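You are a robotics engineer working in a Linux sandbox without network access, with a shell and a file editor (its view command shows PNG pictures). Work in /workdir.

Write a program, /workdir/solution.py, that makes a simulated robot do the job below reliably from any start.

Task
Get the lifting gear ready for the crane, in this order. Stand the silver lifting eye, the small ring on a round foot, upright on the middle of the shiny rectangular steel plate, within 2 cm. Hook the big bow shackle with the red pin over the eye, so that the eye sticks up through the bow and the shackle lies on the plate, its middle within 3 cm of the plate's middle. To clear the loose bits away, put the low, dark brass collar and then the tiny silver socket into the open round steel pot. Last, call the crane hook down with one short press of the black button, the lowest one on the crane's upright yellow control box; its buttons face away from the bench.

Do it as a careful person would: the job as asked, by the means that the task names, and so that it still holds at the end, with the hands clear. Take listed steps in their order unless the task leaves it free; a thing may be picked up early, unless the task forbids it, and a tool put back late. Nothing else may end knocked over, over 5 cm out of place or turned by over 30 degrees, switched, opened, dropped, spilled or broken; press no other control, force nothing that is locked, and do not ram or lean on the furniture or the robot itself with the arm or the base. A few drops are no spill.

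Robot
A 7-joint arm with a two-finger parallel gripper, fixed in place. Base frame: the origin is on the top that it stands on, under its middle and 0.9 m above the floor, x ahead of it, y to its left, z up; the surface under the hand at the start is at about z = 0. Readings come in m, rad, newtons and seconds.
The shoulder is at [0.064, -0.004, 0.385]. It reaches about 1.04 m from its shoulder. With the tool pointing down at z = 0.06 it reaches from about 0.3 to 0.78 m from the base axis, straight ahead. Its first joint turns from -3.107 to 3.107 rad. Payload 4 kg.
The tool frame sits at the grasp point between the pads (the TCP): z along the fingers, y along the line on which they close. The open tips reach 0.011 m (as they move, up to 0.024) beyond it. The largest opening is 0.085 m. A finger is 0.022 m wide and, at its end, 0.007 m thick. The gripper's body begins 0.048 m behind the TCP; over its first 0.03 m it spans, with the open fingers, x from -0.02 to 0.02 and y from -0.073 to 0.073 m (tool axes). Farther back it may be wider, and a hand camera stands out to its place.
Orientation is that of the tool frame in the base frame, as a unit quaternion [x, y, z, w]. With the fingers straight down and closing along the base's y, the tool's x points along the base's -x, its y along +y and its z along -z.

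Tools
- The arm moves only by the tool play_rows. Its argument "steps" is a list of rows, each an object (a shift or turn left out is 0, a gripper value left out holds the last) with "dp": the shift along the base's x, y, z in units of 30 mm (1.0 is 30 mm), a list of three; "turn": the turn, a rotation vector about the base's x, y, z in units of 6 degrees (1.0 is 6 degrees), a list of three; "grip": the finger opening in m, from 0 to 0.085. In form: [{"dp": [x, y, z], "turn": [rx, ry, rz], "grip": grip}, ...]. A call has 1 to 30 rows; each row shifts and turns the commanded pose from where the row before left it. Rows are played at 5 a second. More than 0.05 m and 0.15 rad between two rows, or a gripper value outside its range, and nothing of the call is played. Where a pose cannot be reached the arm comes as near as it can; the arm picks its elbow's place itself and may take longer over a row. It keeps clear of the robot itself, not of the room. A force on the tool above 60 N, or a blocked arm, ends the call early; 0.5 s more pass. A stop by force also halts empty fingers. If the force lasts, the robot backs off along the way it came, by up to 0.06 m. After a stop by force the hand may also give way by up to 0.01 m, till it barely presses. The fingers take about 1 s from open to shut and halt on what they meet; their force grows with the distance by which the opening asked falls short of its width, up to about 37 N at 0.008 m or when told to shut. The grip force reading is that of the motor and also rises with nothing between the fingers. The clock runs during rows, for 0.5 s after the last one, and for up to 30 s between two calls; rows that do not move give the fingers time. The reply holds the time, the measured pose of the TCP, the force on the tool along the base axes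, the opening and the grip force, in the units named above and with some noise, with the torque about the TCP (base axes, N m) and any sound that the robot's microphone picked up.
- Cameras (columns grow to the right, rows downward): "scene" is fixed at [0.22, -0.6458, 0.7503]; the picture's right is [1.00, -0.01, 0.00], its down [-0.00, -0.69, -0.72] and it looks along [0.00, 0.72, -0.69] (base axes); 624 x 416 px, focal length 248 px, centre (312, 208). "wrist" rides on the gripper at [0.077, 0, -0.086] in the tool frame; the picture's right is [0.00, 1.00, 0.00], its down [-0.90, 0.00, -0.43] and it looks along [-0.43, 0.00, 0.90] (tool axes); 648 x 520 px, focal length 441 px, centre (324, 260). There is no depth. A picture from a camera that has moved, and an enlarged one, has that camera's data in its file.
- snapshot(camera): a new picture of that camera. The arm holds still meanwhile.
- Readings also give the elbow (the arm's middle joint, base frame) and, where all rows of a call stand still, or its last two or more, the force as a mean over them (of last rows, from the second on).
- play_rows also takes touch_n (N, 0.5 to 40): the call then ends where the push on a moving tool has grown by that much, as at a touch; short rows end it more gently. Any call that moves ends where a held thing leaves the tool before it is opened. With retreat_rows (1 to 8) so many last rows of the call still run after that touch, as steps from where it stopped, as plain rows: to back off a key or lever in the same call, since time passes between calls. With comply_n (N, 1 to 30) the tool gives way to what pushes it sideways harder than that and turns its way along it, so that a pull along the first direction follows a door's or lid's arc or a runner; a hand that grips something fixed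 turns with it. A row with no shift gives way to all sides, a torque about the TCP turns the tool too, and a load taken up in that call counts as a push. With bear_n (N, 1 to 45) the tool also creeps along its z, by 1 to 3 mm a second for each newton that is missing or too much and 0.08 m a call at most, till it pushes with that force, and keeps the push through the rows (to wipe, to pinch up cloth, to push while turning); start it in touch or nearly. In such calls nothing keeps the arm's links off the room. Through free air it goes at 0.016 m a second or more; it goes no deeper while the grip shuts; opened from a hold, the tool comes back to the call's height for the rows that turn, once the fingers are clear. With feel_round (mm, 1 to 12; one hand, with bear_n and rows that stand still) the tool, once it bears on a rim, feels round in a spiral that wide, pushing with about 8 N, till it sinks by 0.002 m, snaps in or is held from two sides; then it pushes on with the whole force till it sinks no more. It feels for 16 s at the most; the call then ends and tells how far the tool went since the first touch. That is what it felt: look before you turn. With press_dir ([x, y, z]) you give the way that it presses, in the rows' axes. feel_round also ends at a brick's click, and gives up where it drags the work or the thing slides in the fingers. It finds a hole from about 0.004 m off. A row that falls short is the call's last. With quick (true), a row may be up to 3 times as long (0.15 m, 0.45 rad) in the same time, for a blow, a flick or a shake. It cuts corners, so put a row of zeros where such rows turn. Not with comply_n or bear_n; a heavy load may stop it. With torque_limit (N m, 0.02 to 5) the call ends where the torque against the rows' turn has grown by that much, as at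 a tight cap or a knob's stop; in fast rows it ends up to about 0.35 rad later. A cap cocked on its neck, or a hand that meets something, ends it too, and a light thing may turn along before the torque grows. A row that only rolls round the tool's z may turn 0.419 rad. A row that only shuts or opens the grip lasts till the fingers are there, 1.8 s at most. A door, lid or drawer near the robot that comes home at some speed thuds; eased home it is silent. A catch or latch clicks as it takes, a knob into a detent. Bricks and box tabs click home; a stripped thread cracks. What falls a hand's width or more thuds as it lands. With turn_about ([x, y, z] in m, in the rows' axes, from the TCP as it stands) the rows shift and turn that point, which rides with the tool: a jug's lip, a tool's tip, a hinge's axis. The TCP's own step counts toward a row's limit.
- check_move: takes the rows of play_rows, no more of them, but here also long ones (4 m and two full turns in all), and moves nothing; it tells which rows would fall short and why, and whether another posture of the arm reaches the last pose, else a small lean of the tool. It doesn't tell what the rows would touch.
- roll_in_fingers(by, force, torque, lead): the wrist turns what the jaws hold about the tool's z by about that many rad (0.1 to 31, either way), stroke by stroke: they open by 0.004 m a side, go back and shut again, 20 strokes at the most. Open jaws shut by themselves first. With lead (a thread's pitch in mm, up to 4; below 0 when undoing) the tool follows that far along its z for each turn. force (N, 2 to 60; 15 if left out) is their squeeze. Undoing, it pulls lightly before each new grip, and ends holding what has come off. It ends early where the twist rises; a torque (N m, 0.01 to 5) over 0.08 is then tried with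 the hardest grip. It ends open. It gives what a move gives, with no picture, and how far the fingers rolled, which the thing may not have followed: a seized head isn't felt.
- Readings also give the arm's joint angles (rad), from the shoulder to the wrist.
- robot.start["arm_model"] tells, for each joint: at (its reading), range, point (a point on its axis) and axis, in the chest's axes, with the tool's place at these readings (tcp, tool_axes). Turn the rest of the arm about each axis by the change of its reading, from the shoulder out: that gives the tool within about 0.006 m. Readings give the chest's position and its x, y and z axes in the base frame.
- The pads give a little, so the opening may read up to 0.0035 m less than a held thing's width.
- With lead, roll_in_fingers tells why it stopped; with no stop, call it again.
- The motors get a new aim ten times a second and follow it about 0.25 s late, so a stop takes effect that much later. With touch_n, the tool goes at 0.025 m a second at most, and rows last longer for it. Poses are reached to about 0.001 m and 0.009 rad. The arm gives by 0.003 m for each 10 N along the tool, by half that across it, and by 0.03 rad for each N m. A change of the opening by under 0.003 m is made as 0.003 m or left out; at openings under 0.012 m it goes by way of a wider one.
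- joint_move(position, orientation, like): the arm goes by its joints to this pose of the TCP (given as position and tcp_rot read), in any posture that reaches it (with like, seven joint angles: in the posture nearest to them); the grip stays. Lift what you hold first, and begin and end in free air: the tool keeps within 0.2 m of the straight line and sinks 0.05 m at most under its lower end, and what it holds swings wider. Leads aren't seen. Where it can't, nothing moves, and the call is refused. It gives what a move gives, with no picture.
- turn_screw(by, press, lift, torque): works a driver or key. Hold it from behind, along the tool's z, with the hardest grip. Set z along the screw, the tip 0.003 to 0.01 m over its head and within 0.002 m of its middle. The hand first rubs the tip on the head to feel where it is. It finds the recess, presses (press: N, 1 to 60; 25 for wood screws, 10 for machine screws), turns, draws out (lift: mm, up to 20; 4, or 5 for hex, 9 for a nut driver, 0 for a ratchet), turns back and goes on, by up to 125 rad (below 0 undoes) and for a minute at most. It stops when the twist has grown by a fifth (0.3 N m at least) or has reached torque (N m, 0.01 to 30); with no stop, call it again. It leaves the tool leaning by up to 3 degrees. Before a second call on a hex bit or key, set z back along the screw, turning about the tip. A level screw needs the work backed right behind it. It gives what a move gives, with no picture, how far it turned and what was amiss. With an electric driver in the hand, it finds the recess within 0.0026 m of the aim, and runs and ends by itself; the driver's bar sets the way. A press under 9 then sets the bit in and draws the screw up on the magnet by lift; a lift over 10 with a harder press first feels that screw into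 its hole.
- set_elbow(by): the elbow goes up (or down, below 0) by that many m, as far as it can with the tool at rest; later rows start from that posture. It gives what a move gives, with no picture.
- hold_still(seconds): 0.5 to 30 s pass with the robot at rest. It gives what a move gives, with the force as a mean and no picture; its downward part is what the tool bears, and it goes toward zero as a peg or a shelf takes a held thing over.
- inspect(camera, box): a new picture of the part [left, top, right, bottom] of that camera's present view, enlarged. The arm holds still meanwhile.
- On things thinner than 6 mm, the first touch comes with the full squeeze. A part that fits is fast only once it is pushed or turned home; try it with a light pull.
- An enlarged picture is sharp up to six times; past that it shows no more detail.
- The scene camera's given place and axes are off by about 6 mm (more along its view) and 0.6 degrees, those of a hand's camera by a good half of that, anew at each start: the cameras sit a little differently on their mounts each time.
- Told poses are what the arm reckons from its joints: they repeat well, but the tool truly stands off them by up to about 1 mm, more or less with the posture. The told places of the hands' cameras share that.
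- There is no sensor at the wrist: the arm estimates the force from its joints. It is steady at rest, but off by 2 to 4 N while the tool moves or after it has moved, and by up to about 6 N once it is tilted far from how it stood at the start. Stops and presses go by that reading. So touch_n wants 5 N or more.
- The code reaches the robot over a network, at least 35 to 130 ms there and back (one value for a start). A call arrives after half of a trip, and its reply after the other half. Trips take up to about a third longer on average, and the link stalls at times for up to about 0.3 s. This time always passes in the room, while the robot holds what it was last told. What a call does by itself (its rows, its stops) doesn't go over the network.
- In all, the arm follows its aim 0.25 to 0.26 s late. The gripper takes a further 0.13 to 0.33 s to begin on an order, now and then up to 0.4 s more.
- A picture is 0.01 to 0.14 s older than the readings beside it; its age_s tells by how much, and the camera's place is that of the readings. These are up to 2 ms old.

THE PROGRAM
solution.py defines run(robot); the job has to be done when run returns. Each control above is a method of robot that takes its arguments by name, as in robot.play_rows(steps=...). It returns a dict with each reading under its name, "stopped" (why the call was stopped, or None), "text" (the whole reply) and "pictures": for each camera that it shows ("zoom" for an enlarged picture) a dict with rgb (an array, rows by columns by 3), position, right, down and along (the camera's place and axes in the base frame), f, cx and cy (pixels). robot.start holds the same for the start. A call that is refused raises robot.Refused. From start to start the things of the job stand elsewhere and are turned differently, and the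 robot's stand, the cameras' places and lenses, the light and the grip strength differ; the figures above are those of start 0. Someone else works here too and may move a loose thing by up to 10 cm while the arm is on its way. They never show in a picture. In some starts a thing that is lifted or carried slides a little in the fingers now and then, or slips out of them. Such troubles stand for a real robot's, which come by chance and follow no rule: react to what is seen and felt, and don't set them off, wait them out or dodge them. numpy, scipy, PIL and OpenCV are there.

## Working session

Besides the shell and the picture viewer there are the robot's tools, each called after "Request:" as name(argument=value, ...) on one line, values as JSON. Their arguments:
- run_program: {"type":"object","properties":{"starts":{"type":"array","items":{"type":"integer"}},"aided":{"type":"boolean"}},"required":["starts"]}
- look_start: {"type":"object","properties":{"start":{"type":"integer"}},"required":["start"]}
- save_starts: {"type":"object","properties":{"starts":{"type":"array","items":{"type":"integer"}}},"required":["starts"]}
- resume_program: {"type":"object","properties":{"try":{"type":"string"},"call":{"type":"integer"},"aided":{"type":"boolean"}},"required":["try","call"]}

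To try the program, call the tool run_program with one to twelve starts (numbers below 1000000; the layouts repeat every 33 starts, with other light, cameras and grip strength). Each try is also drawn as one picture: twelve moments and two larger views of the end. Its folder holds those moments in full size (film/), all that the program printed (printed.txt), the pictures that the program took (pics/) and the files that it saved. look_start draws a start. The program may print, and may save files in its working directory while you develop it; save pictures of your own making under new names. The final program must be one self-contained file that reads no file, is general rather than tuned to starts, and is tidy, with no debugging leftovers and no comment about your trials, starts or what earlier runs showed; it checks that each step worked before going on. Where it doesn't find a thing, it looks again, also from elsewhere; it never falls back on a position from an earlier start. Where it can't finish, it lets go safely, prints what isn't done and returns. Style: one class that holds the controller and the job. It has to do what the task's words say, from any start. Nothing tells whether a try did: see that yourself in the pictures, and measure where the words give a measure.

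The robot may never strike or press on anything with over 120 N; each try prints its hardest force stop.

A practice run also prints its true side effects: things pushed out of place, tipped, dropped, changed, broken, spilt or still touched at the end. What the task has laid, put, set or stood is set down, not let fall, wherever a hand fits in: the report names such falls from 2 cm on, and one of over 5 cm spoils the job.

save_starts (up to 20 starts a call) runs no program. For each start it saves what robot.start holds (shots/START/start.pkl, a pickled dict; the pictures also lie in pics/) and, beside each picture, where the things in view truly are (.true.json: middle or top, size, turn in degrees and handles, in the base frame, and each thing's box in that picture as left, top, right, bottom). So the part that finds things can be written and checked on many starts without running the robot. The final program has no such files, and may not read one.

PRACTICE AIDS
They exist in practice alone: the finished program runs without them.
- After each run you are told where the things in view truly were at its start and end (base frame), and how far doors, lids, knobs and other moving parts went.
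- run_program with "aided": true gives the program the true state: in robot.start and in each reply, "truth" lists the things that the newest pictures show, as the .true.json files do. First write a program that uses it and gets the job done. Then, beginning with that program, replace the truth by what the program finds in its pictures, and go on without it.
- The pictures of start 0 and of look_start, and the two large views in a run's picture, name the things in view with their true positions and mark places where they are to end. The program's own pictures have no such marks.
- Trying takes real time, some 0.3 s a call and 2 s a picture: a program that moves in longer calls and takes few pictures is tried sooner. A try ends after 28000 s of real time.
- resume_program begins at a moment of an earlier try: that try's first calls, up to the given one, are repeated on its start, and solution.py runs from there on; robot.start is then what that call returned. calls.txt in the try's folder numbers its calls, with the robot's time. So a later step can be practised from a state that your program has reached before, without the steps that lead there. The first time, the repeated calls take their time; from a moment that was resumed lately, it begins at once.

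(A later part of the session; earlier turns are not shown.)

```bash
cd /workdir; ls; ls dev; cat build.sh; wc -l dev/*.py; cat dev/p1_geometry.py
```

```text
an.py
boxopt.py
boxtruth.py
build.sh
calib.pkl
calib.py
calib_pad.pkl
calls.py
core.py
data.py
dev
dev_old
disc.py
ed.py
evalset.py
exlib.py
fuzz.py
ikfit.py
kin.py
leaks.py
m2.py
m3.py
meas.py
meshopt.py
mkset.py
mont.py
notes.txt
o1.txt
o2.txt
off.py
pics
r1.pkl
r2.pkl
reconf.py
rl.py
runs
scores.py
set.pkl
shots
showlog.py
solution.py
start0
t1.py
t2.py
t3.py
t4.py
t5.py
t6.py
t7.py
t8.py
t9.py
top.py
truth.py
view
vis.py
aid.py
p1_geometry.py
p2_models.py
p2_vision.py
p3_job.py
p4_steps.py
p5_entry.py
probe.py
wrap.py
#!/bin/bash
# build.sh [final]
cd /workdir/dev
if [ "$1" = final ]; then tail=p5_entry.py; else tail=wrap.py; fi
cat p1_geometry.py p2_models.py p2_vision.py p3_job.py p4_steps.py > ../core.py
cat ../core.py $tail > ../solution.py
cd .. && python -c "import ast;ast.parse(open('solution.py').read())" && wc -l solution.py
  110 dev/aid.py
  240 dev/p1_geometry.py
  177 dev/p2_models.py
  252 dev/p2_vision.py
  423 dev/p3_job.py
  418 dev/p4_steps.py
    4 dev/p5_entry.py
   32 dev/probe.py
   91 dev/wrap.py
 1747 total
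"""Gets the lifting gear ready for the crane.

Things are found by fitting their outlines to camera pictures. Every hand pose and every
way between two poses is chosen for reach and for clearance from what has been seen.
Poses are 4 x 4 matrices in the base frame; lengths are in metres, angles in radians.
"""
from contextlib import suppress
from types import SimpleNamespace

import cv2
import numpy as np
from scipy.spatial.transform import Rotation

UP = np.array([0.0, 0.0, 1.0])
RANDOM = np.random.default_rng(0)
ROUNDS = 40

# The arm and the hand.
SHOULDER = np.array([0.06, 0.0, 0.385])
WRIST_TO_TCP = 0.3095
WRIST_SPAN = (0.247, 0.715)
EASY_ANGLES = np.array([2.6, 1.7, 1.6, 2.6, 1.1, 1.75, 2.6])
ARM_RADIUS = 0.06
CAMERA_PLACE = np.array([0.077, 0.0, -0.086])
CAMERA_AXES = np.array([[0.0, 1.0, 0.0], [-0.9025, 0.0, -0.4307], [-0.4307, 0.0, 0.9025]]).T
OPEN = 0.085
CARRY_HEIGHT = 0.04
POLAR_WEIGHTS = np.array([0.5, 1, 1, 0.12, 0.25, 0.25])
TUCKED = ([0.2, 0.12, -1, -0.2, -0.3], [0.4, 0.3, 1, 0.2, 0.3])
POLAR_SCATTER = np.array([0.35, 0.18, 0.12, 0.6, 0.45, 0.45])
ROW_SHIFT, ROW_TURN, ROWS_PER_CALL = 0.03, np.radians(6), 30


# ---------------------------------------------------------------- poses

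def level(angle):
    """Level unit vectors that point at the given angles."""
    angle = np.asarray(angle, float)
    return np.stack([np.cos(angle), np.sin(angle), np.zeros_like(angle)], -1)


def bearing(vector):
    return np.arctan2(vector[..., 1], vector[..., 0])


def wrapped(angle, period=2 * np.pi):
    return (angle + period / 2) % period - period / 2


def length(vector):
    return np.sqrt(np.einsum('...i,...i', vector, vector))


def unit(vector):
    return vector / np.maximum(length(vector), 1e-9)[..., None]


def rotation(vector):
    vector = np.array(vector, float)
    return Rotation.from_rotvec(vector.reshape(-1, 3)).as_matrix().reshape(vector.shape + (3,))


def pose(place, axes=np.eye(3)):
    place = np.asarray(place, float)
    result = np.zeros(np.broadcast_shapes(place.shape[:-1], axes.shape[:-2]) + (4, 4))
    result[..., :3, :3], result[..., :3, 3], result[..., 3, 3] = axes, place, 1
    return result


def upright(place, yaw):
    return pose(place, rotation(np.asarray(yaw, float)[..., None] * UP))


def place_of(frame):
    return frame[..., :3, 3]


def yaw_of(frame):
    return bearing(frame[..., :3, 0])


def carried(frame, points):
    """Points given in a frame, or in each of many frames, in the base frame."""
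    points = np.asarray(points, float)
    if points.ndim == 1:
        return frame[..., :3, :3] @ points + place_of(frame)
    return points @ np.swapaxes(frame[..., :3, :3], -1, -2) + frame[..., None, :3, 3]


def shifted(frame, by):
    return pose(place_of(frame) + by, frame[..., :3, :3])


def about(point, turn):
    """The motion that turns by a rotation vector about a point."""
    return pose(point, rotation(turn)) @ pose(-np.asarray(point))


def angle_between(first, second):
    return Rotation.from_matrix(first[:3, :3] @ second[:3, :3].T).magnitude()


def gap(first, second):
    """Level distance between two frames."""
    return length(place_of(first)[:2] - place_of(second)[:2])


def hand_axes(side, pitch, roll):
    """The camera stands out toward side; the fingers lean by pitch that way, by roll to its left."""
    ahead, left = level(side), level(side + np.pi / 2)
    lean = np.asarray(pitch)[..., None] * ahead + np.asarray(roll)[..., None] * left
    return rotation(np.cross(lean, UP)) @ np.stack([ahead, -left, np.zeros_like(ahead) - UP], -1)


def to_polar(hands):
    """Azimuth, radius, height, twist, outward lean and sideways lean of hand poses."""
    out, fingers = place_of(hands) - SHOULDER * [1, 1, 0], hands[..., :3, 2]
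    azimuth = bearing(out)
    lean = unit(fingers * [1, 1, 0]) * np.arccos(np.clip(-fingers[..., 2:], -1, 1))
    side = yaw_of(rotation(-np.cross(lean, UP)) @ hands[..., :3, :3])
    return np.stack([azimuth, length(out[..., :2]), out[..., 2], wrapped(side - azimuth),
                     (lean * level(azimuth)).sum(-1), (lean * level(azimuth + np.pi / 2)).sum(-1)], -1)


def from_polar(polar):
    azimuth, radius, height, twist, outward, sideways = np.moveaxis(polar, -1, 0)
    place = SHOULDER * [1, 1, 0] + level(azimuth) * radius[..., None] + UP * height[..., None]
    cos, sin = np.cos(twist), np.sin(twist)
    return pose(place, hand_axes(azimuth + twist, outward * cos + sideways * sin,
                                 sideways * cos - outward * sin))


def between(starts, ends, count):
    """Hand poses at even steps from each start (left out) to its end, both given in polar form."""
    share = np.linspace(0, 1, count + 1)[1:, None]
    return from_polar(starts[..., None, :] + share * (ends - starts)[..., None, :])


def straight(start, *goals, step=0.02):
    """The start, and poses at short steps along straight lines from it to each goal in turn."""
    hands = [start]
    for goal in goals:
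        start = hands[-1]
        shift = place_of(goal) - place_of(start)
        turn = Rotation.from_matrix(goal[:3, :3] @ start[:3, :3].T).as_rotvec()
        share = np.linspace(0, 1, int(max(length(shift) / step, length(turn) / 0.08)) + 2)[1:, None]
        hands.extend(pose(place_of(start) + share * shift, rotation(share * turn) @ start[:3, :3]))
    return np.array(hands)


def search(cost, low, high, count=250, rounds=10):
    """Minimises a cost over a box of parameters by sampling ever closer around the best ones."""
    low, high = np.array(low, float), np.array(high, float)
    pool = np.vstack([(low + high) / 2, RANDOM.uniform(low, high, (3 * count, len(low)))])
    values = cost(pool)
    for step in range(rounds):
        best = np.argsort(values)[:max(3, int(count * 0.12 * 0.75 ** step))]
        spread = (high - low) * 0.12 * 0.7 ** step
        fresh = pool[RANDOM.choice(best, count)] + RANDOM.normal(size=(count, len(low))) * spread
        fresh = np.clip(fresh, low, high)
        pool, values = np.vstack([pool[best], fresh]), np.hstack([values[best], cost(fresh)])
    return pool[np.argmin(values)]


# ---------------------------------------------------------------- the robot's body

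def tip_depth(opening):
    """How far the finger tips reach beyond the TCP."""
    return np.interp(opening, [0, 0.034, 0.06, 0.076, OPEN], [0.024, 0.023, 0.019, 0.0145, 0.011])


def hand_balls(opening):
    """Balls (x, y, z, radius) that fill the hand, in the tool frame."""
    pad, tip = opening * 500, tip_depth(opening) * 1000
    joint = np.array([9, pad + 25, tip - 50, 6])
    knuckle = np.array([7, 60, -63 - 22 * opening / OPEN, 8])
    finger = [(7, pad + 4, tip - 4, 4), (6, pad + 7, tip - 13, 6), (6, pad + 7, tip - 28, 6),
              (10, pad + 10, tip - 43, 8)]
    finger += [joint + share * (knuckle - joint) for share in (0, 0.2, 0.45, 1)]
    fingers = [np.array(finger) * [x, y, 1, 1] for x in (-1, 1) for y in (-1, 1)]
    body = [(0, -15, -68, 21), (0, 15, -68, 21), (0, 0, -110, 40), (0, 0, -160, 48), (0, 0, -210, 47),
            (0, 0, -260, 47), (0, 0, -310, 55), (83, 0, -99, 22), (52, 0, -118, 14), (-40, 0, -100, 22),
            (52, -25, -165, 24), (52, 25, -165, 24)]
    return np.vstack(fingers + [body]) / 1000


def arm_at(model, angles):
    """For each set of joint angles: the joints' places, their axes and the hand's pose."""
    frame, places, axes = pose(np.zeros((len(angles), 3)) + model.chest), [], []
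    for point, axis, change in zip(model.points, model.axes, (angles - model.angles).T):
        places.append(carried(frame, point))
        axes.append(frame[:, :3, :3] @ axis)
        frame = frame @ about(point, change[:, None] * axis)
    return np.stack(places, 1), np.stack(axes, 1), frame @ model.hand


def least_change(effect, error, ease):
    """The least turn of the joints that makes up for an error of the hand; ease is how readily each one turns."""
    eased = effect * ease[..., None]
    return (eased @ np.linalg.solve(np.swapaxes(effect, 1, 2) @ eased + 2e-5 * np.eye(6), error[..., None]))[..., 0]


def postures(model, angles, hands):
    """The joint angles and places that the arm passes through when it follows each row of poses.

    A joint that comes to the end of its range stays there, as long as the others can take over.
    """
    all_angles, all_places = [], []
    places, axes, hand = arm_at(model, angles)
    for goal in np.moveaxis(hands, 1, 0):
        effect = np.concatenate([np.cross(axes, place_of(hand)[:, None] - places), axes], -1)
        turn = np.cross(hand[:, :3, :3], goal[:, :3, :3], axis=1).sum(-1) / 2
        error = np.concatenate([place_of(goal) - place_of(hand), turn], -1)
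        wanted = angles + least_change(effect, error, np.ones(7))
        allowed = np.clip(wanted, *model.limits)
        rest = np.einsum('njk,nj->nk', effect, wanted - allowed)
        change = allowed - angles + least_change(effect, rest, np.where(allowed == wanted, 1, 0.005))
        angles = angles + np.clip(change, -0.7, 0.7)
        places, axes, hand = arm_at(model, angles)
        all_angles.append(angles)
        all_places.append(places)
    return np.stack(all_angles, 1), np.stack(all_places, 1)


def block(frame, xs, ys, zs, rounding=0.0):
    """An upright obstacle with rounded corners, as a function that gives the distance from it."""
    middle = carried(frame, [np.mean(xs), np.mean(ys), np.mean(zs)])
    half = np.array([np.ptp(xs), np.ptp(ys), np.ptp(zs)]) / 2 - [rounding, rounding, 0]

    def distance(points):
        local = abs((points - middle) @ frame[:3, :3]) - half
        return joined(joined(local[..., 0], local[..., 1]) - rounding, local[..., 2])

    return distance


def joined(first, second):
    """Signed distance from a body, given those from it in two directions at right angles."""
    outside = np.sqrt(np.maximum(first, 0) ** 2 + np.maximum(second, 0) ** 2)
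    return outside + np.minimum(np.maximum(first, second), 0)
```

```bash
cd /workdir; cat dev/p2_models.py dev/p2_vision.py
```

```text
# ---------------------------------------------------------------- shapes

def skin(rings):
    """Triangles, in metres, that join successive closed rings of points given in millimetres."""
    rings = np.array(rings, float) / 1000
    lower, upper = rings[:-1], rings[1:]
    lower_next, upper_next = np.roll(lower, -1, 1), np.roll(upper, -1, 1)
    triangles = np.concatenate([np.stack([lower, lower_next, upper_next], -2),
                                np.stack([lower, upper_next, upper], -2)]).reshape(-1, 3, 3)
    return triangles[length(face_normals(triangles)) > 0.5]


def face_normals(mesh):
    normals = np.cross(mesh[:, 1] - mesh[:, 0], mesh[:, 2] - mesh[:, 0])
    return unit(normals * 1e6)


def turned(profile, frame=np.eye(4), sides=24):
    """A body of revolution about a frame's z, from its profile of (radius, height)."""
    circle = level(np.arange(sides) * 2 * np.pi / sides)
    return carried(frame, skin([radius * circle + height * UP for radius, height in profile]))


def bar(path, radius, sides):
    """A many-sided bar bent along a level path of (x, y)."""
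    path = np.column_stack([path, np.zeros(len(path))])
    left = np.cross(UP, unit(np.gradient(path, axis=0)))
    angles = np.arange(sides)[:, None] * 2 * np.pi / sides
    return skin([middle + radius * (np.cos(angles) * side + np.sin(angles) * UP) for middle, side in zip(path, left)])


def slab(xs, ys, zs):
    corners = np.array([(xs[0], ys[0], 0), (xs[1], ys[0], 0), (xs[1], ys[1], 0), (xs[0], ys[1], 0)])
    middle = np.zeros((4, 3)) + corners.mean(0)
    return skin([middle + zs[0] * UP, corners + zs[0] * UP, corners + zs[1] * UP, middle + zs[1] * UP])


def on_edge(place, angle=np.pi / 2):
    """A frame tipped about its x, so that its z points toward -y."""
    return pose(place, rotation([angle, 0, 0]))


def shackle_mesh():
    half = [(-52, 24), (-30, 25), (-10, 28), (6, 32.3), (20, 36), (32, 32.8), (41, 24), (49, 12)]
    bow = bar([(x, -y) for x, y in half] + [(52.3, 0)] + half[::-1], 11, 8)
    across = on_edge([-0.062, 0, 0])
    ears = [turned([(0, y - 9.3), (16.3, y - 9.3), (16.3, y + 9.3), (0, y + 9.3)], across, 16) for y in (-23, 23)]
    pin = turned([(9, -15), (9, 15)], across, 16)
    return carried(pose([0, 0, 0.0125], rotation([0, 0.06, 0])), np.concatenate([bow, pin] + ears))


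def eye_mesh():
    ring = bar(20 * level(np.linspace(0, 2.2 * np.pi, 23) + 1.4 * np.pi)[:, :2], 6.5, 8)
    foot = turned([(0, 0), (17.6, 0), (20, 2.4), (20, 10.1), (17.6, 12.5), (0, 12.5)])
    return np.concatenate([foot, carried(on_edge([0, 0, 0.0362]), ring)])


def box_mesh():
    corners = [(28.5, 59), (-28.5, 59), (-28.5, 20), (28.5, 20)]
    profile = [(0, 81), (5, 82.3), (8.7, 86), (10, 91), (10, 362), (8.7, 367), (5, 370.7), (0, 372)]
    rings = [[np.array([*corner, height]) + radius * level((quarter + share) * np.pi / 2)
              for quarter, corner in enumerate(corners) for share in np.linspace(0, 1, 5)]
             for radius, height in profile]
    core, post = slab((-28.5, 28.5), (20, 59), (81, 372)), slab((-16, 16), (69, 90.5), (-40, 300))
    keys = [turned([(12.5, -10), (12.5, 5), (0, 5)], on_edge([0, 0, height]), 16) for height in (0.16, 0.23)]
    stop = turned([(8.5, -10), (8.5, 24), (17, 24), (20.3, 30), (20.3, 34), (17, 40), (0, 40)],
                  on_edge([0, 0, 0.31]), 16)
    return np.concatenate([skin(rings), core, post, stop] + keys)


def shape(*meshes, step, **traits):
    """A body with its edges cut into pieces; step is the size of the details that it is known by."""
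    mesh = np.concatenate(meshes)
    starts, ends = mesh.reshape(-1, 3), np.roll(mesh, -1, 1).reshape(-1, 3)
    _, first, twins = np.unique(np.round((starts + ends) * 1e5 + 0.123), axis=0,
                                return_index=True, return_inverse=True)
    second = np.zeros_like(first)
    second[twins.ravel()] = np.arange(len(starts))
    faces = face_normals(mesh)[np.stack([first, second], 1) // 3]
    folds = (faces[:, 0] * faces[:, 1]).sum(-1)
    spans = (ends - starts)[first]
    pieces = np.ceil(length(spans) / (0.8 * step)).astype(int) * (folds < 0.9999)
    edge = np.repeat(np.arange(len(first)), pieces)
    share = np.concatenate([(np.arange(count) + 0.5) / count for count in pieces if count])
    directions = np.array(np.meshgrid(*[[-1.0, 0.01, 1.0]] * 3)).reshape(3, -1)
    return SimpleNamespace(
        mesh=mesh, points=starts[first][edge] + share[:, None] * spans[edge], spans=spans[edge] / pieces[edge, None],
        faces=faces[edge], sharp=folds[edge] < 0.72, hull=starts[np.unique((starts @ directions).argmax(0))],
        middle=(starts.min(0) + starts.max(0)) / 2, size=np.ptp(starts, axis=0), step=step, **traits)


def rest(period, *grips, frame=np.eye(4)):
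    """A way for a thing to lie: the turn after which it looks the same, and how it is taken then."""
    return SimpleNamespace(period=period, grips=grips, frame=frame)


def rest_of(body, frame):
    return max(body.rests, key=lambda lying: lying.frame[2, :3] @ frame[2, :3])


def bottom(body, frame):
    return carried(frame, body.hull)[..., 2].min(-1)


def laid(body, frame, floor):
    """The pose in which a body that is let go at this pose comes to rest on a floor."""
    lying = rest_of(body, frame).frame
    base = frame @ np.linalg.inv(lying)
    return upright(place_of(base) * [1, 1, 0] + floor * UP, yaw_of(base)) @ lying


def grip(spot, side, width, depth, spare=0.026, twist=0.02, lean=1.0, slack=0.005):
    """A spot of that width (give or take slack) goes so far up the pads; the camera is toward side."""
    return SimpleNamespace(spot=np.array(spot) / 1000, side=np.radians(side), width=width / 1000, depth=depth / 1000,
                           opening=min(width / 1000 + spare, OPEN), twist=twist, lean=lean, slack=slack)


# For each thing, mark is the score that its edges need at a place where it was not expected,
# and looks gives the least and the greatest share that a stuff has in its picture.
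THINGS = {
    'plate': shape(slab((-97.5, 97.5), (-67.5, 67.5), (0, 20)), step=0.012, rounding=0.0, mark=0.78,
                   looks={'steel': (0.6, 1)}, rests=[rest(np.pi)]),
    'pot': shape(turned([(0, 0), (38, 0), (46, 63), (49.5, 63), (49.5, 79), (46.5, 79), (46.5, 62), (42, 62),
                         (35.5, 6.5), (0, 6.5)]), step=0.008, rounding=0.049, mark=0.62,
                 looks={'steel': (0.35, 1)}, rests=[rest(0)]),
    'shackle': shape(shackle_mesh(), step=0.008, rounding=0.02, mark=0.68,
                     looks={'steel': (0.5, 1), 'red': (0.025, 0.2)},
                     rests=[rest(2 * np.pi, grip((-26, 0, 16.5), 0, 75, 14.5, lean=0.15))]),
    'eye': shape(eye_mesh(), step=0.004, rounding=0.019, mark=0.56, looks={'steel': (0.5, 1)}, rests=[
        rest(np.pi, *[grip((0, 0, 50), side, 13, 21.5, lean=0.7) for side in (0, 180)]),
        rest(2 * np.pi, *[grip((0, -5, 13), side, 52, 10, spare=0.018, twist=0.4) for side in (90, -90)],
             frame=on_edge([0, 0.03, 0.022], 1.815))]),
    'collar': shape(turned([(8, 0), (18, 0), (18, 20), (8, 20), (8, 0)]), step=0.004, rounding=0.017, mark=0.62,
                    looks={'steel': (0, 0.4), 'red': (0, 0.1)}, rests=[
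        rest(0, grip((0, 0, 15), 0, 34, 4, twist=4)),
        rest(np.pi, *[grip((0, 0, 29), side, 20, 8, twist=0.25, slack=0.007) for side in (0, 180)],
             *[grip((0, 0, 18), side, 35, 6, spare=0.013) for side in (90, -90)], frame=on_edge([0, 0.01, 0.018]))]),
    'socket': shape(turned([(0, 0), (8.7, 0), (9.3, 28), (7, 28), (7, 15), (0, 15)]), step=0.0025,
                    rounding=0.009, mark=0.56, looks={'steel': (0.15, 1), 'red': (0, 0.1)}, rests=[
        rest(0, grip((0, 0, 23), 0, 18, 5, twist=4)),
        rest(2 * np.pi, *[grip((0, 0, 9), side, 18, 6, twist=0.35, slack=0.009) for side in (90, -90)],
             *[grip((0, 0, 9), side, 28, 6, spare=0.016, slack=0.011) for side in (0, 180)], frame=on_edge([0, 0.014, 0.009]))]),
}
PLATE_TOP, POT_FLOOR = 0.02, 0.0065
POT_WALL = (POT_FLOOR, 0.062, 0.066, 0.079), (0.0355, 0.042, 0.0465, 0.0465)
EYE_IN_BOW = np.array([0.013, 0.0, 0.0])
SHACKLE_PIVOT = np.array([0.011, 0.0, 0.004])

# Makeshift grips, only for moving a hemmed-in shackle or a toppled eye to where there is room.
DRAG_GRIPS = [grip(spot, side + flip, 28, 8, spare=0.018, lean=0.8, slack=0.012) for flip in (0, 180)
              for spot, side in (((48, 0, 10), 90), ((20, 32, 11), 0), ((20, -32, 11), 0),
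                                 ((-22, 26, 14), 8), ((-22, -26, 14), -8))]
END_GRIPS = [grip((0, 1.5, 8), side, 64, 6, spare=0.016, twist=0.2, slack=0.008) for side in (0, 180)]

PADS = shape(*[slab((-11, 11), ys, (-26.5, 10.7))
               for ys in ((-49.3, -44.2), (-44.1, -42.5), (42.5, 44.1), (44.2, 49.3))], step=0.0025)

# The robot's stand, in the base frame: extents along x, y and z, and the rounding of the corners.
STAND = [((-0.103, 0.133), (-0.133, 0.228), (0.05, 0.106)), ((-0.07, 0.13), (-0.12, 0.12), (0, 0.1), 0.09),
         ((0.005, 0.115), (-0.055, 0.055), (0, 0.44), 0.055), ((-0.1, -0.02), (0.11, 0.19), (0, 1.5), 0.04)]

# The crane, in the frame of its control box: x along the bench's edge, y onto the bench.
CRANE = {
    'box': ((-0.04, 0.04), (0.008, 0.07), (0.079, 0.375), 0.01),
    'post': ((-0.018, 0.018), (0.06, 0.092), (-0.1, 0.305)),
    'button': ((-0.015, 0.015), (-0.007, 0.01), (0.145, 0.175)),
    'other button': ((-0.017, 0.017), (-0.008, 0.01), (0.213, 0.247)),
    'stop': ((-0.024, 0.024), (-0.043, 0.01), (0.286, 0.334)),
    'cable': ((-0.03, 0.03), (-0.5, 0.05), (0.34, 0.9)),
    'hook': ((-0.25, -0.01), (0.025, 0.105), (0.71, 1.5), 0.035),
}
LOWERED_HOOK = ((-0.25, -0.01), (0.025, 0.105), (0.63, 1.5), 0.035)
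BOX = shape(box_mesh(), step=0.008)
BUTTON, WHITE_BUTTON = np.array([[0.0, -0.005, 0.16], [0.0, -0.005, 0.23]])
BENCH_EDGE = 0.085


# ---------------------------------------------------------------- pictures

EDGE_CONTRAST = 0.025
BENEFIT_OF_DOUBT = 0.1
LEAK_LIMIT = 0.1
LEANS = 0.35 * np.array([(0, 0, 0), (1, 0, 0), (-1, 0, 0), (0, 1, 0), (0, -1, 0)])
HUE_TINT_LIGHT = np.float32([[1, -1 / 2, 1 / 3], [0, 1, 1 / 3], [-1, -1 / 2, 1 / 3]])
CELL = 0.005
CLUTTER_PROBES, CLUTTER_TOPS = (0.003, 0.022, 0.045), np.array([0.02, 0.045, 0.07, 0.27])
GROUND = np.dstack([*np.meshgrid(*[np.arange(-220, 221) * CELL] * 2), np.zeros((441, 441))])


def picture_from(told, correction=np.eye(4)):
    """A picture with its camera; the correction moves that from its told pose to its true one."""
    camera = correction @ pose(told['position'], np.column_stack([told['right'], told['down'], told['along']]))
    logs = np.log(told['rgb'].astype(np.float32) + 12)
    return SimpleNamespace(
        logs=logs, colours=cv2.GaussianBlur(logs, None, 0.7) @ HUE_TINT_LIGHT, place=place_of(camera),
        axes=camera[:3, :3], focus=told['f'], centre=np.array([told['cx'], told['cy']]) - 0.5,
        size=np.array(logs.shape[1::-1]), clear=np.ones(logs.shape[:2], np.uint8), fields={})


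def wood_colour(picture):
    """The colour of the bench: the commonest warm one around the robot."""
    colours = sample(picture.colours, pixels_of(picture, GROUND[::3, ::3]))[length(GROUND[::3, ::3]) < 0.8]
    colours = colours[(abs(colours[:, 0] - 0.5) < 0.45) & (abs(colours[:, 1] - 0.045) < 0.06)]
    return np.median(colours[colours[:, 0] > np.percentile(colours[:, 0], 90) - 0.15], 0)


def stuffs(picture, wood):
    """Masks of what the picture shows, told apart by how their colours differ from the wood's."""
    hue, tint, light = np.moveaxis(picture.colours - wood, -1, 0)
    plain = (abs(tint) < 0.13) & (light > -0.9)
    masks = {'wood': plain & (abs(hue) < 0.27), 'steel': plain & (abs(hue + 0.52) < 0.25), 'dark': light < -0.9,
             'red': tint < -0.22, 'yellow': (hue > 0.5) & (tint > 0.33)}
    return {stuff: np.float32(mask & (picture.clear > 0)) for stuff, mask in masks.items()}


def pixels_of(picture, points):
    seen = (points - picture.place) @ picture.axes
    return picture.centre + picture.focus * seen[..., :2] / np.maximum(seen[..., 2:], 0.01)


def zoom_at(picture, point):
    """Pixels per metre at a point."""
    return picture.focus / max((point - picture.place) @ picture.axes[:, 2], 0.01)


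def sample(image, pixels):
    """An image's values at any array of pixels; 0 outside it."""
    flat = pixels.reshape(-1, 2).astype(np.float32)
    rows = np.vstack([flat, np.zeros((512 - len(flat) % 512, 2), np.float32)]).reshape(-1, 512, 2)
    values = cv2.remap(image, rows, None, cv2.INTER_LINEAR).reshape(-1, *image.shape[2:])
    return values[:len(flat)].reshape(pixels.shape[:-1] + image.shape[2:])


def cover(picture, frame, balls):
    """Marks what lies behind the hull of some balls, given in a frame, as hidden."""
    circle = level(np.arange(8) * np.pi / 4) @ picture.axes.T
    rims = pixels_of(picture, carried(frame, balls[:, :3])[:, None] + balls[:, 3, None, None] * circle)
    cv2.fillConvexPoly(picture.clear, cv2.convexHull(rims.reshape(-1, 2).astype(np.int32)), 0)


def silhouette(picture, body, frame, border=0.0):
    mask = np.zeros_like(picture.clear)
    for triangle in np.int32(pixels_of(picture, carried(frame, body.mesh)) * 8):
        cv2.fillConvexPoly(mask, triangle, 1, shift=3)
    return cv2.distanceTransform(1 - mask, cv2.DIST_L2, 3) <= border * zoom_at(picture, place_of(frame))


def looks_right(picture, wood, body, frame):
    """Whether the picture has the body's colours where the body would be."""
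    inside, masks = silhouette(picture, body, frame) & (picture.clear > 0), stuffs(picture, wood)
    return inside.any() and all(low <= masks[stuff][inside].mean() <= high for stuff, (low, high) in body.looks.items())


def shrunk(mask, border):
    return cv2.distanceTransform(np.uint8(mask), cv2.DIST_L2, 3) > border


def edge_field(picture, blur):
    """The edges at a blur (in pixels): cosine and sine of twice their angle, and what is in view."""
    octave = max(0, round(2 * np.log2(blur)))
    if octave not in picture.fields:
        size = np.maximum(picture.size / 2 ** (max(octave - 1, 0) / 2), 8).astype(int)
        sigma = 2 ** (min(octave, 1) / 2)
        smooth = cv2.GaussianBlur(cv2.resize(picture.logs, size, interpolation=cv2.INTER_AREA), None, sigma)
        right, down = (cv2.Scharr(smooth, cv2.CV_32F, *way) * (sigma / 32) for way in ((1, 0), (0, 1)))
        xx, xy, yy = (right * right).sum(-1), (right * down).sum(-1), (down * down).sum(-1)
        clear = cv2.erode(cv2.resize(picture.clear, size, interpolation=cv2.INTER_NEAREST), np.ones((5, 5)))
        field = np.dstack([xx - yy, 2 * xy]) / (xx + yy + EDGE_CONTRAST ** 2)[..., None]
        field = np.dstack([cv2.GaussianBlur(field, None, 0.6 * sigma), np.ones_like(xx)]) * clear[..., None]
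        picture.fields[octave] = field, size / picture.size
    return picture.fields[octave]


def hidden(mesh, camera, points):
    """Which of the points a mesh hides from a camera."""
    corners, rays = mesh - camera, points - camera
    planes = np.cross(corners, np.roll(corners, 1, 1))
    planes = np.float32(planes / ((planes[:, 0] * corners[:, 1]).sum(-1)[:, None, None] + 1e-20))
    shares = planes.reshape(-1, 3) @ np.float32(rays * (1 - 0.002 / length(rays)[:, None])).T
    first, second, third = shares[::3], shares[1::3], shares[2::3]
    return ((first > 0) & (second > 0) & (third > 0) & (first + second + third > 1)).any(0)


def outline(picture, body, frame, screens=()):
    """Points on the edges that a body shows to the camera, with the edges' normals and weights."""
    camera = carried(np.linalg.inv(frame), picture.place)
    facing = np.einsum('efi,ei->ef', body.faces, body.points - camera) > 0
    rim = facing[:, 0] != facing[:, 1]
    chosen = np.flatnonzero(rim | body.sharp)
    chosen = chosen[~hidden(body.mesh, camera, body.points[chosen])]
    points = body.points[chosen]
    steps = np.diff(pixels_of(picture, carried(frame, np.stack([points, points + body.spans[chosen]]))), axis=0)[0]
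    weights = length(steps) * np.where(rim[chosen], 1, 0.6)
    weights /= weights.sum() + 1e-9
    for mesh in screens:
        weights[hidden(mesh, picture.place, carried(frame, points))] = 0
    return points, bearing(steps) + np.pi / 2, weights


def response(picture, pixels, normals, blur):
    """How clearly the picture shows an edge with that normal at each pixel, and whether that is in view."""
    field, scale = edge_field(picture, blur)
    found = sample(field, (pixels + 0.5) * scale - 0.5)
    return found[..., 0] * np.cos(2 * normals) + found[..., 1] * np.sin(2 * normals), found[..., 2]


def agreement(picture, edges, frames, blur):
    """How well the picture bears out these edges at each pose: about 1 if fully, 0 by chance."""
    points, normals, weights = edges
    shown, in_view = response(picture, pixels_of(picture, carried(frames, points)), normals, blur)
    return shown @ weights / np.maximum(in_view @ weights * 0.85 + 0.15, 0.6)


def leak(picture, bare, body, frame):
    """The share of a body's rim at which the picture shows neither an edge nor bare ground beside it."""
    points, normals, weights = outline(picture, body, frame)
    pixels, reach = pixels_of(picture, carried(frame, points)), body.step * zoom_at(picture, place_of(frame))
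    shown, in_view = response(picture, pixels, normals, 0.2 * reach)
    beside = pixels + np.multiply.outer([-1, 1], level(normals)[:, :2]) * (reach + 1)
    outside = (sample(np.uint8(~silhouette(picture, body, frame)) & picture.clear, beside) > 0) & (in_view > 0.5)
    leaking = (outside & (sample(bare, beside) < 0.5)).any(0) & (shown < 0.3)
    return weights @ leaking / (weights @ outside.any(0) + 1e-9)


def fit(pictures, body, frame, play, coarse, fine, axes=np.eye(3), screens=(), grounded=False):
    """Moves a body, by about play along and about the axes, onto its edges; returns its pose and score.

    Many poses are tried on edges blurred by coarse; the best few are drawn onto ever finer ones.
    A grounded body keeps its lowest point at the same height.
    """
    play, middle = np.array(play, float), carried(frame, body.middle)
    zooms = [zoom_at(picture, middle) for picture in pictures]

    def moved(changes):
        changes = changes * play
        frames = pose(middle + changes[..., :3] @ axes.T, rotation(changes[..., 3:] @ axes.T)) @ pose(-middle) @ frame
        return shifted(frames, (bottom(body, frame) - bottom(body, frames))[..., None] * UP) if grounded else frames

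    def views_at(change):
        return [(picture, outline(picture, body, moved(change), screens), zoom)
                for picture, zoom in zip(pictures, zooms)]

    def score(views, changes, blur):
        return np.mean([agreement(picture, edges, moved(changes), blur * zoom) for picture, edges, zoom in views], 0)

    def draw(views, change, blur):
        frames, rows, misses = moved(change + np.vstack([np.zeros(6), 0.01 * np.eye(6)])), [], []
        for picture, (points, normals, weights), zoom in views:
            pixels, across = pixels_of(picture, carried(frames, points)), level(normals)[:, :2]
            reach, offsets = max(blur * zoom, 1), np.linspace(-3, 3, 13)
            shown = response(picture, pixels[0] + reach * offsets[:, None, None] * across, normals, reach)[0]
            pull = np.maximum(shown.T, 0) ** 2 * np.exp(-offsets ** 2 / 8)
            trust = np.sqrt(400 * weights * pull.max(1))
            rows.append(trust[:, None] * ((pixels[1:] - pixels[0]) * across).sum(-1).T * 100 / reach)
            misses.append(trust * 1.5 * (pull @ offsets) / (pull.sum(1) + 1e-6))
        rows, misses = np.vstack(rows + [np.eye(6)]), np.hstack(misses + [-change])
        return np.clip(change + np.linalg.solve(rows.T @ rows, rows.T @ misses), -1.5, 1.5)

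    spread = play * np.repeat([1, body.size.max() / 3], 3) / coarse
    pool = RANDOM.uniform(-1, 1, (int(min(np.prod(np.maximum(1.5 * spread, 1)), 4000)) + 20, 6))
    pool[0] = 0
    scores, results = score(views_at(pool[0]), pool, coarse), []
    while len(results) < 4 and scores.max() > -1:
        change = pool[scores.argmax()] * (play > 0)
        scores[length((pool - change) * spread) < 3] = -1
        for blur in np.geomspace(coarse, fine, 3):
            views = views_at(change)
            for _ in range(3):
                change = draw(views, change, blur)
        results.append((moved(change), score(views, change, fine)))
    return max(results, key=lambda result: result[1])


def scan(picture, bare, body, lying, places):
    """The likeliest few poses of a resting body among many places, by its edges and the bare ground around it."""
    yaws = np.arange(0, lying.period + 1e-6, 2.5 * body.step / body.size.max())
    turns, scores = upright(np.zeros(3), yaws) @ lying.frame, np.zeros((len(places), len(yaws)))
    tiles = np.floor(places / (0.04 + 0.4 * body.step / body.size[2])) @ [1000, 1, 0]
    for members in (np.flatnonzero(tiles == tile) for tile in np.unique(tiles)):
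        middle = places[members].mean(0)
        reach = body.step * zoom_at(picture, middle)
        for column, turn in enumerate(turns):
            frames = shifted(turn, places[members])
            points, normals, weights = outline(picture, body, shifted(turn, middle))
            ways = np.int32(normals % np.pi * 2)
            weights = weights / np.sqrt(np.bincount(ways, weights)[ways] + 1e-9)
            few = np.searchsorted(np.cumsum(weights), np.linspace(0, weights.sum(), 60, endpoint=False))
            edges = points[few], normals[few], np.full(60, 1 / 60)
            corners, outward = pixels_of(picture, carried(frames, body.hull)), level(np.arange(16) * np.pi / 8)[:, :2]
            rim = corners[:, (corners[0] @ outward.T).argmax(0)]
            in_view = sample(picture.clear, rim).mean(-1) > 0.65
            around = sample(bare + 1 - picture.clear, rim + 1.5 * reach * outward).mean(-1)
            scores[members, column] = in_view * (agreement(picture, edges, frames, reach / 2) + 0.6 * (around - 1))
    frames = []
    while len(frames) < 4 and scores.max(initial=0) > 0.15:
        row, column = np.unravel_index(scores.argmax(), scores.shape)
        frames.append(shifted(turns[column], places[row]))
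        scores[length(places - places[row]) < 0.6 * body.size[1]] = 0
    return frames


def box_in(picture):
    """The control box's frame, from its yellow and from the bench's edge behind it, or None."""
    masks, places = stuffs(picture, wood_colour(picture)), GROUND[::2, ::2].reshape(-1, 1, 3)
    aside = level(bearing(places - picture.place) + np.pi / 2)

    def yellow(offsets):
        across, height = np.array(offsets).T[..., None]
        return sample(masks['yellow'], pixels_of(picture, places + across * aside + height * UP)).mean(-1)

    heights = np.linspace(0.095, 0.375, 12)
    scores = (yellow([(across, height) for across in (-0.025, 0, 0.025) for height in heights])
              - yellow([(across, height) for across in (-0.06, 0.06) for height in heights[::2]])
              - yellow([(0, 0.03), (0, 0.05), (0, 0.42), (0, 0.44)]))
    if scores.max() < 0.3:
        return None
    middle = places[scores.argmax(), 0]
    beyond = 1 - np.maximum(masks['wood'], cv2.dilate(masks['yellow'], np.ones((25, 25))))
    strip = np.array([(along, across, 0) for along in np.linspace(-1.1, 1.1, 80) for across in (0.008, 0.02, 0.04)])

    def cost(parameters):
        edge = upright(middle + level(parameters[:, 0] + np.pi / 2) * parameters[:, 1:], parameters[:, 0])
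        inside, outside = (pixels_of(picture, carried(edge, strip * [1, side, 1])) for side in (1, -1))
        return -(sample(masks['wood'], inside) * sample(beyond, outside)).mean(-1)

    yaw = search(cost, [bearing(middle) - 0.3, -0.08], [bearing(middle) + 1.5, 0.14], count=600)[0]
    return upright(middle, yaw) @ pose([0, -0.04, 0])
```

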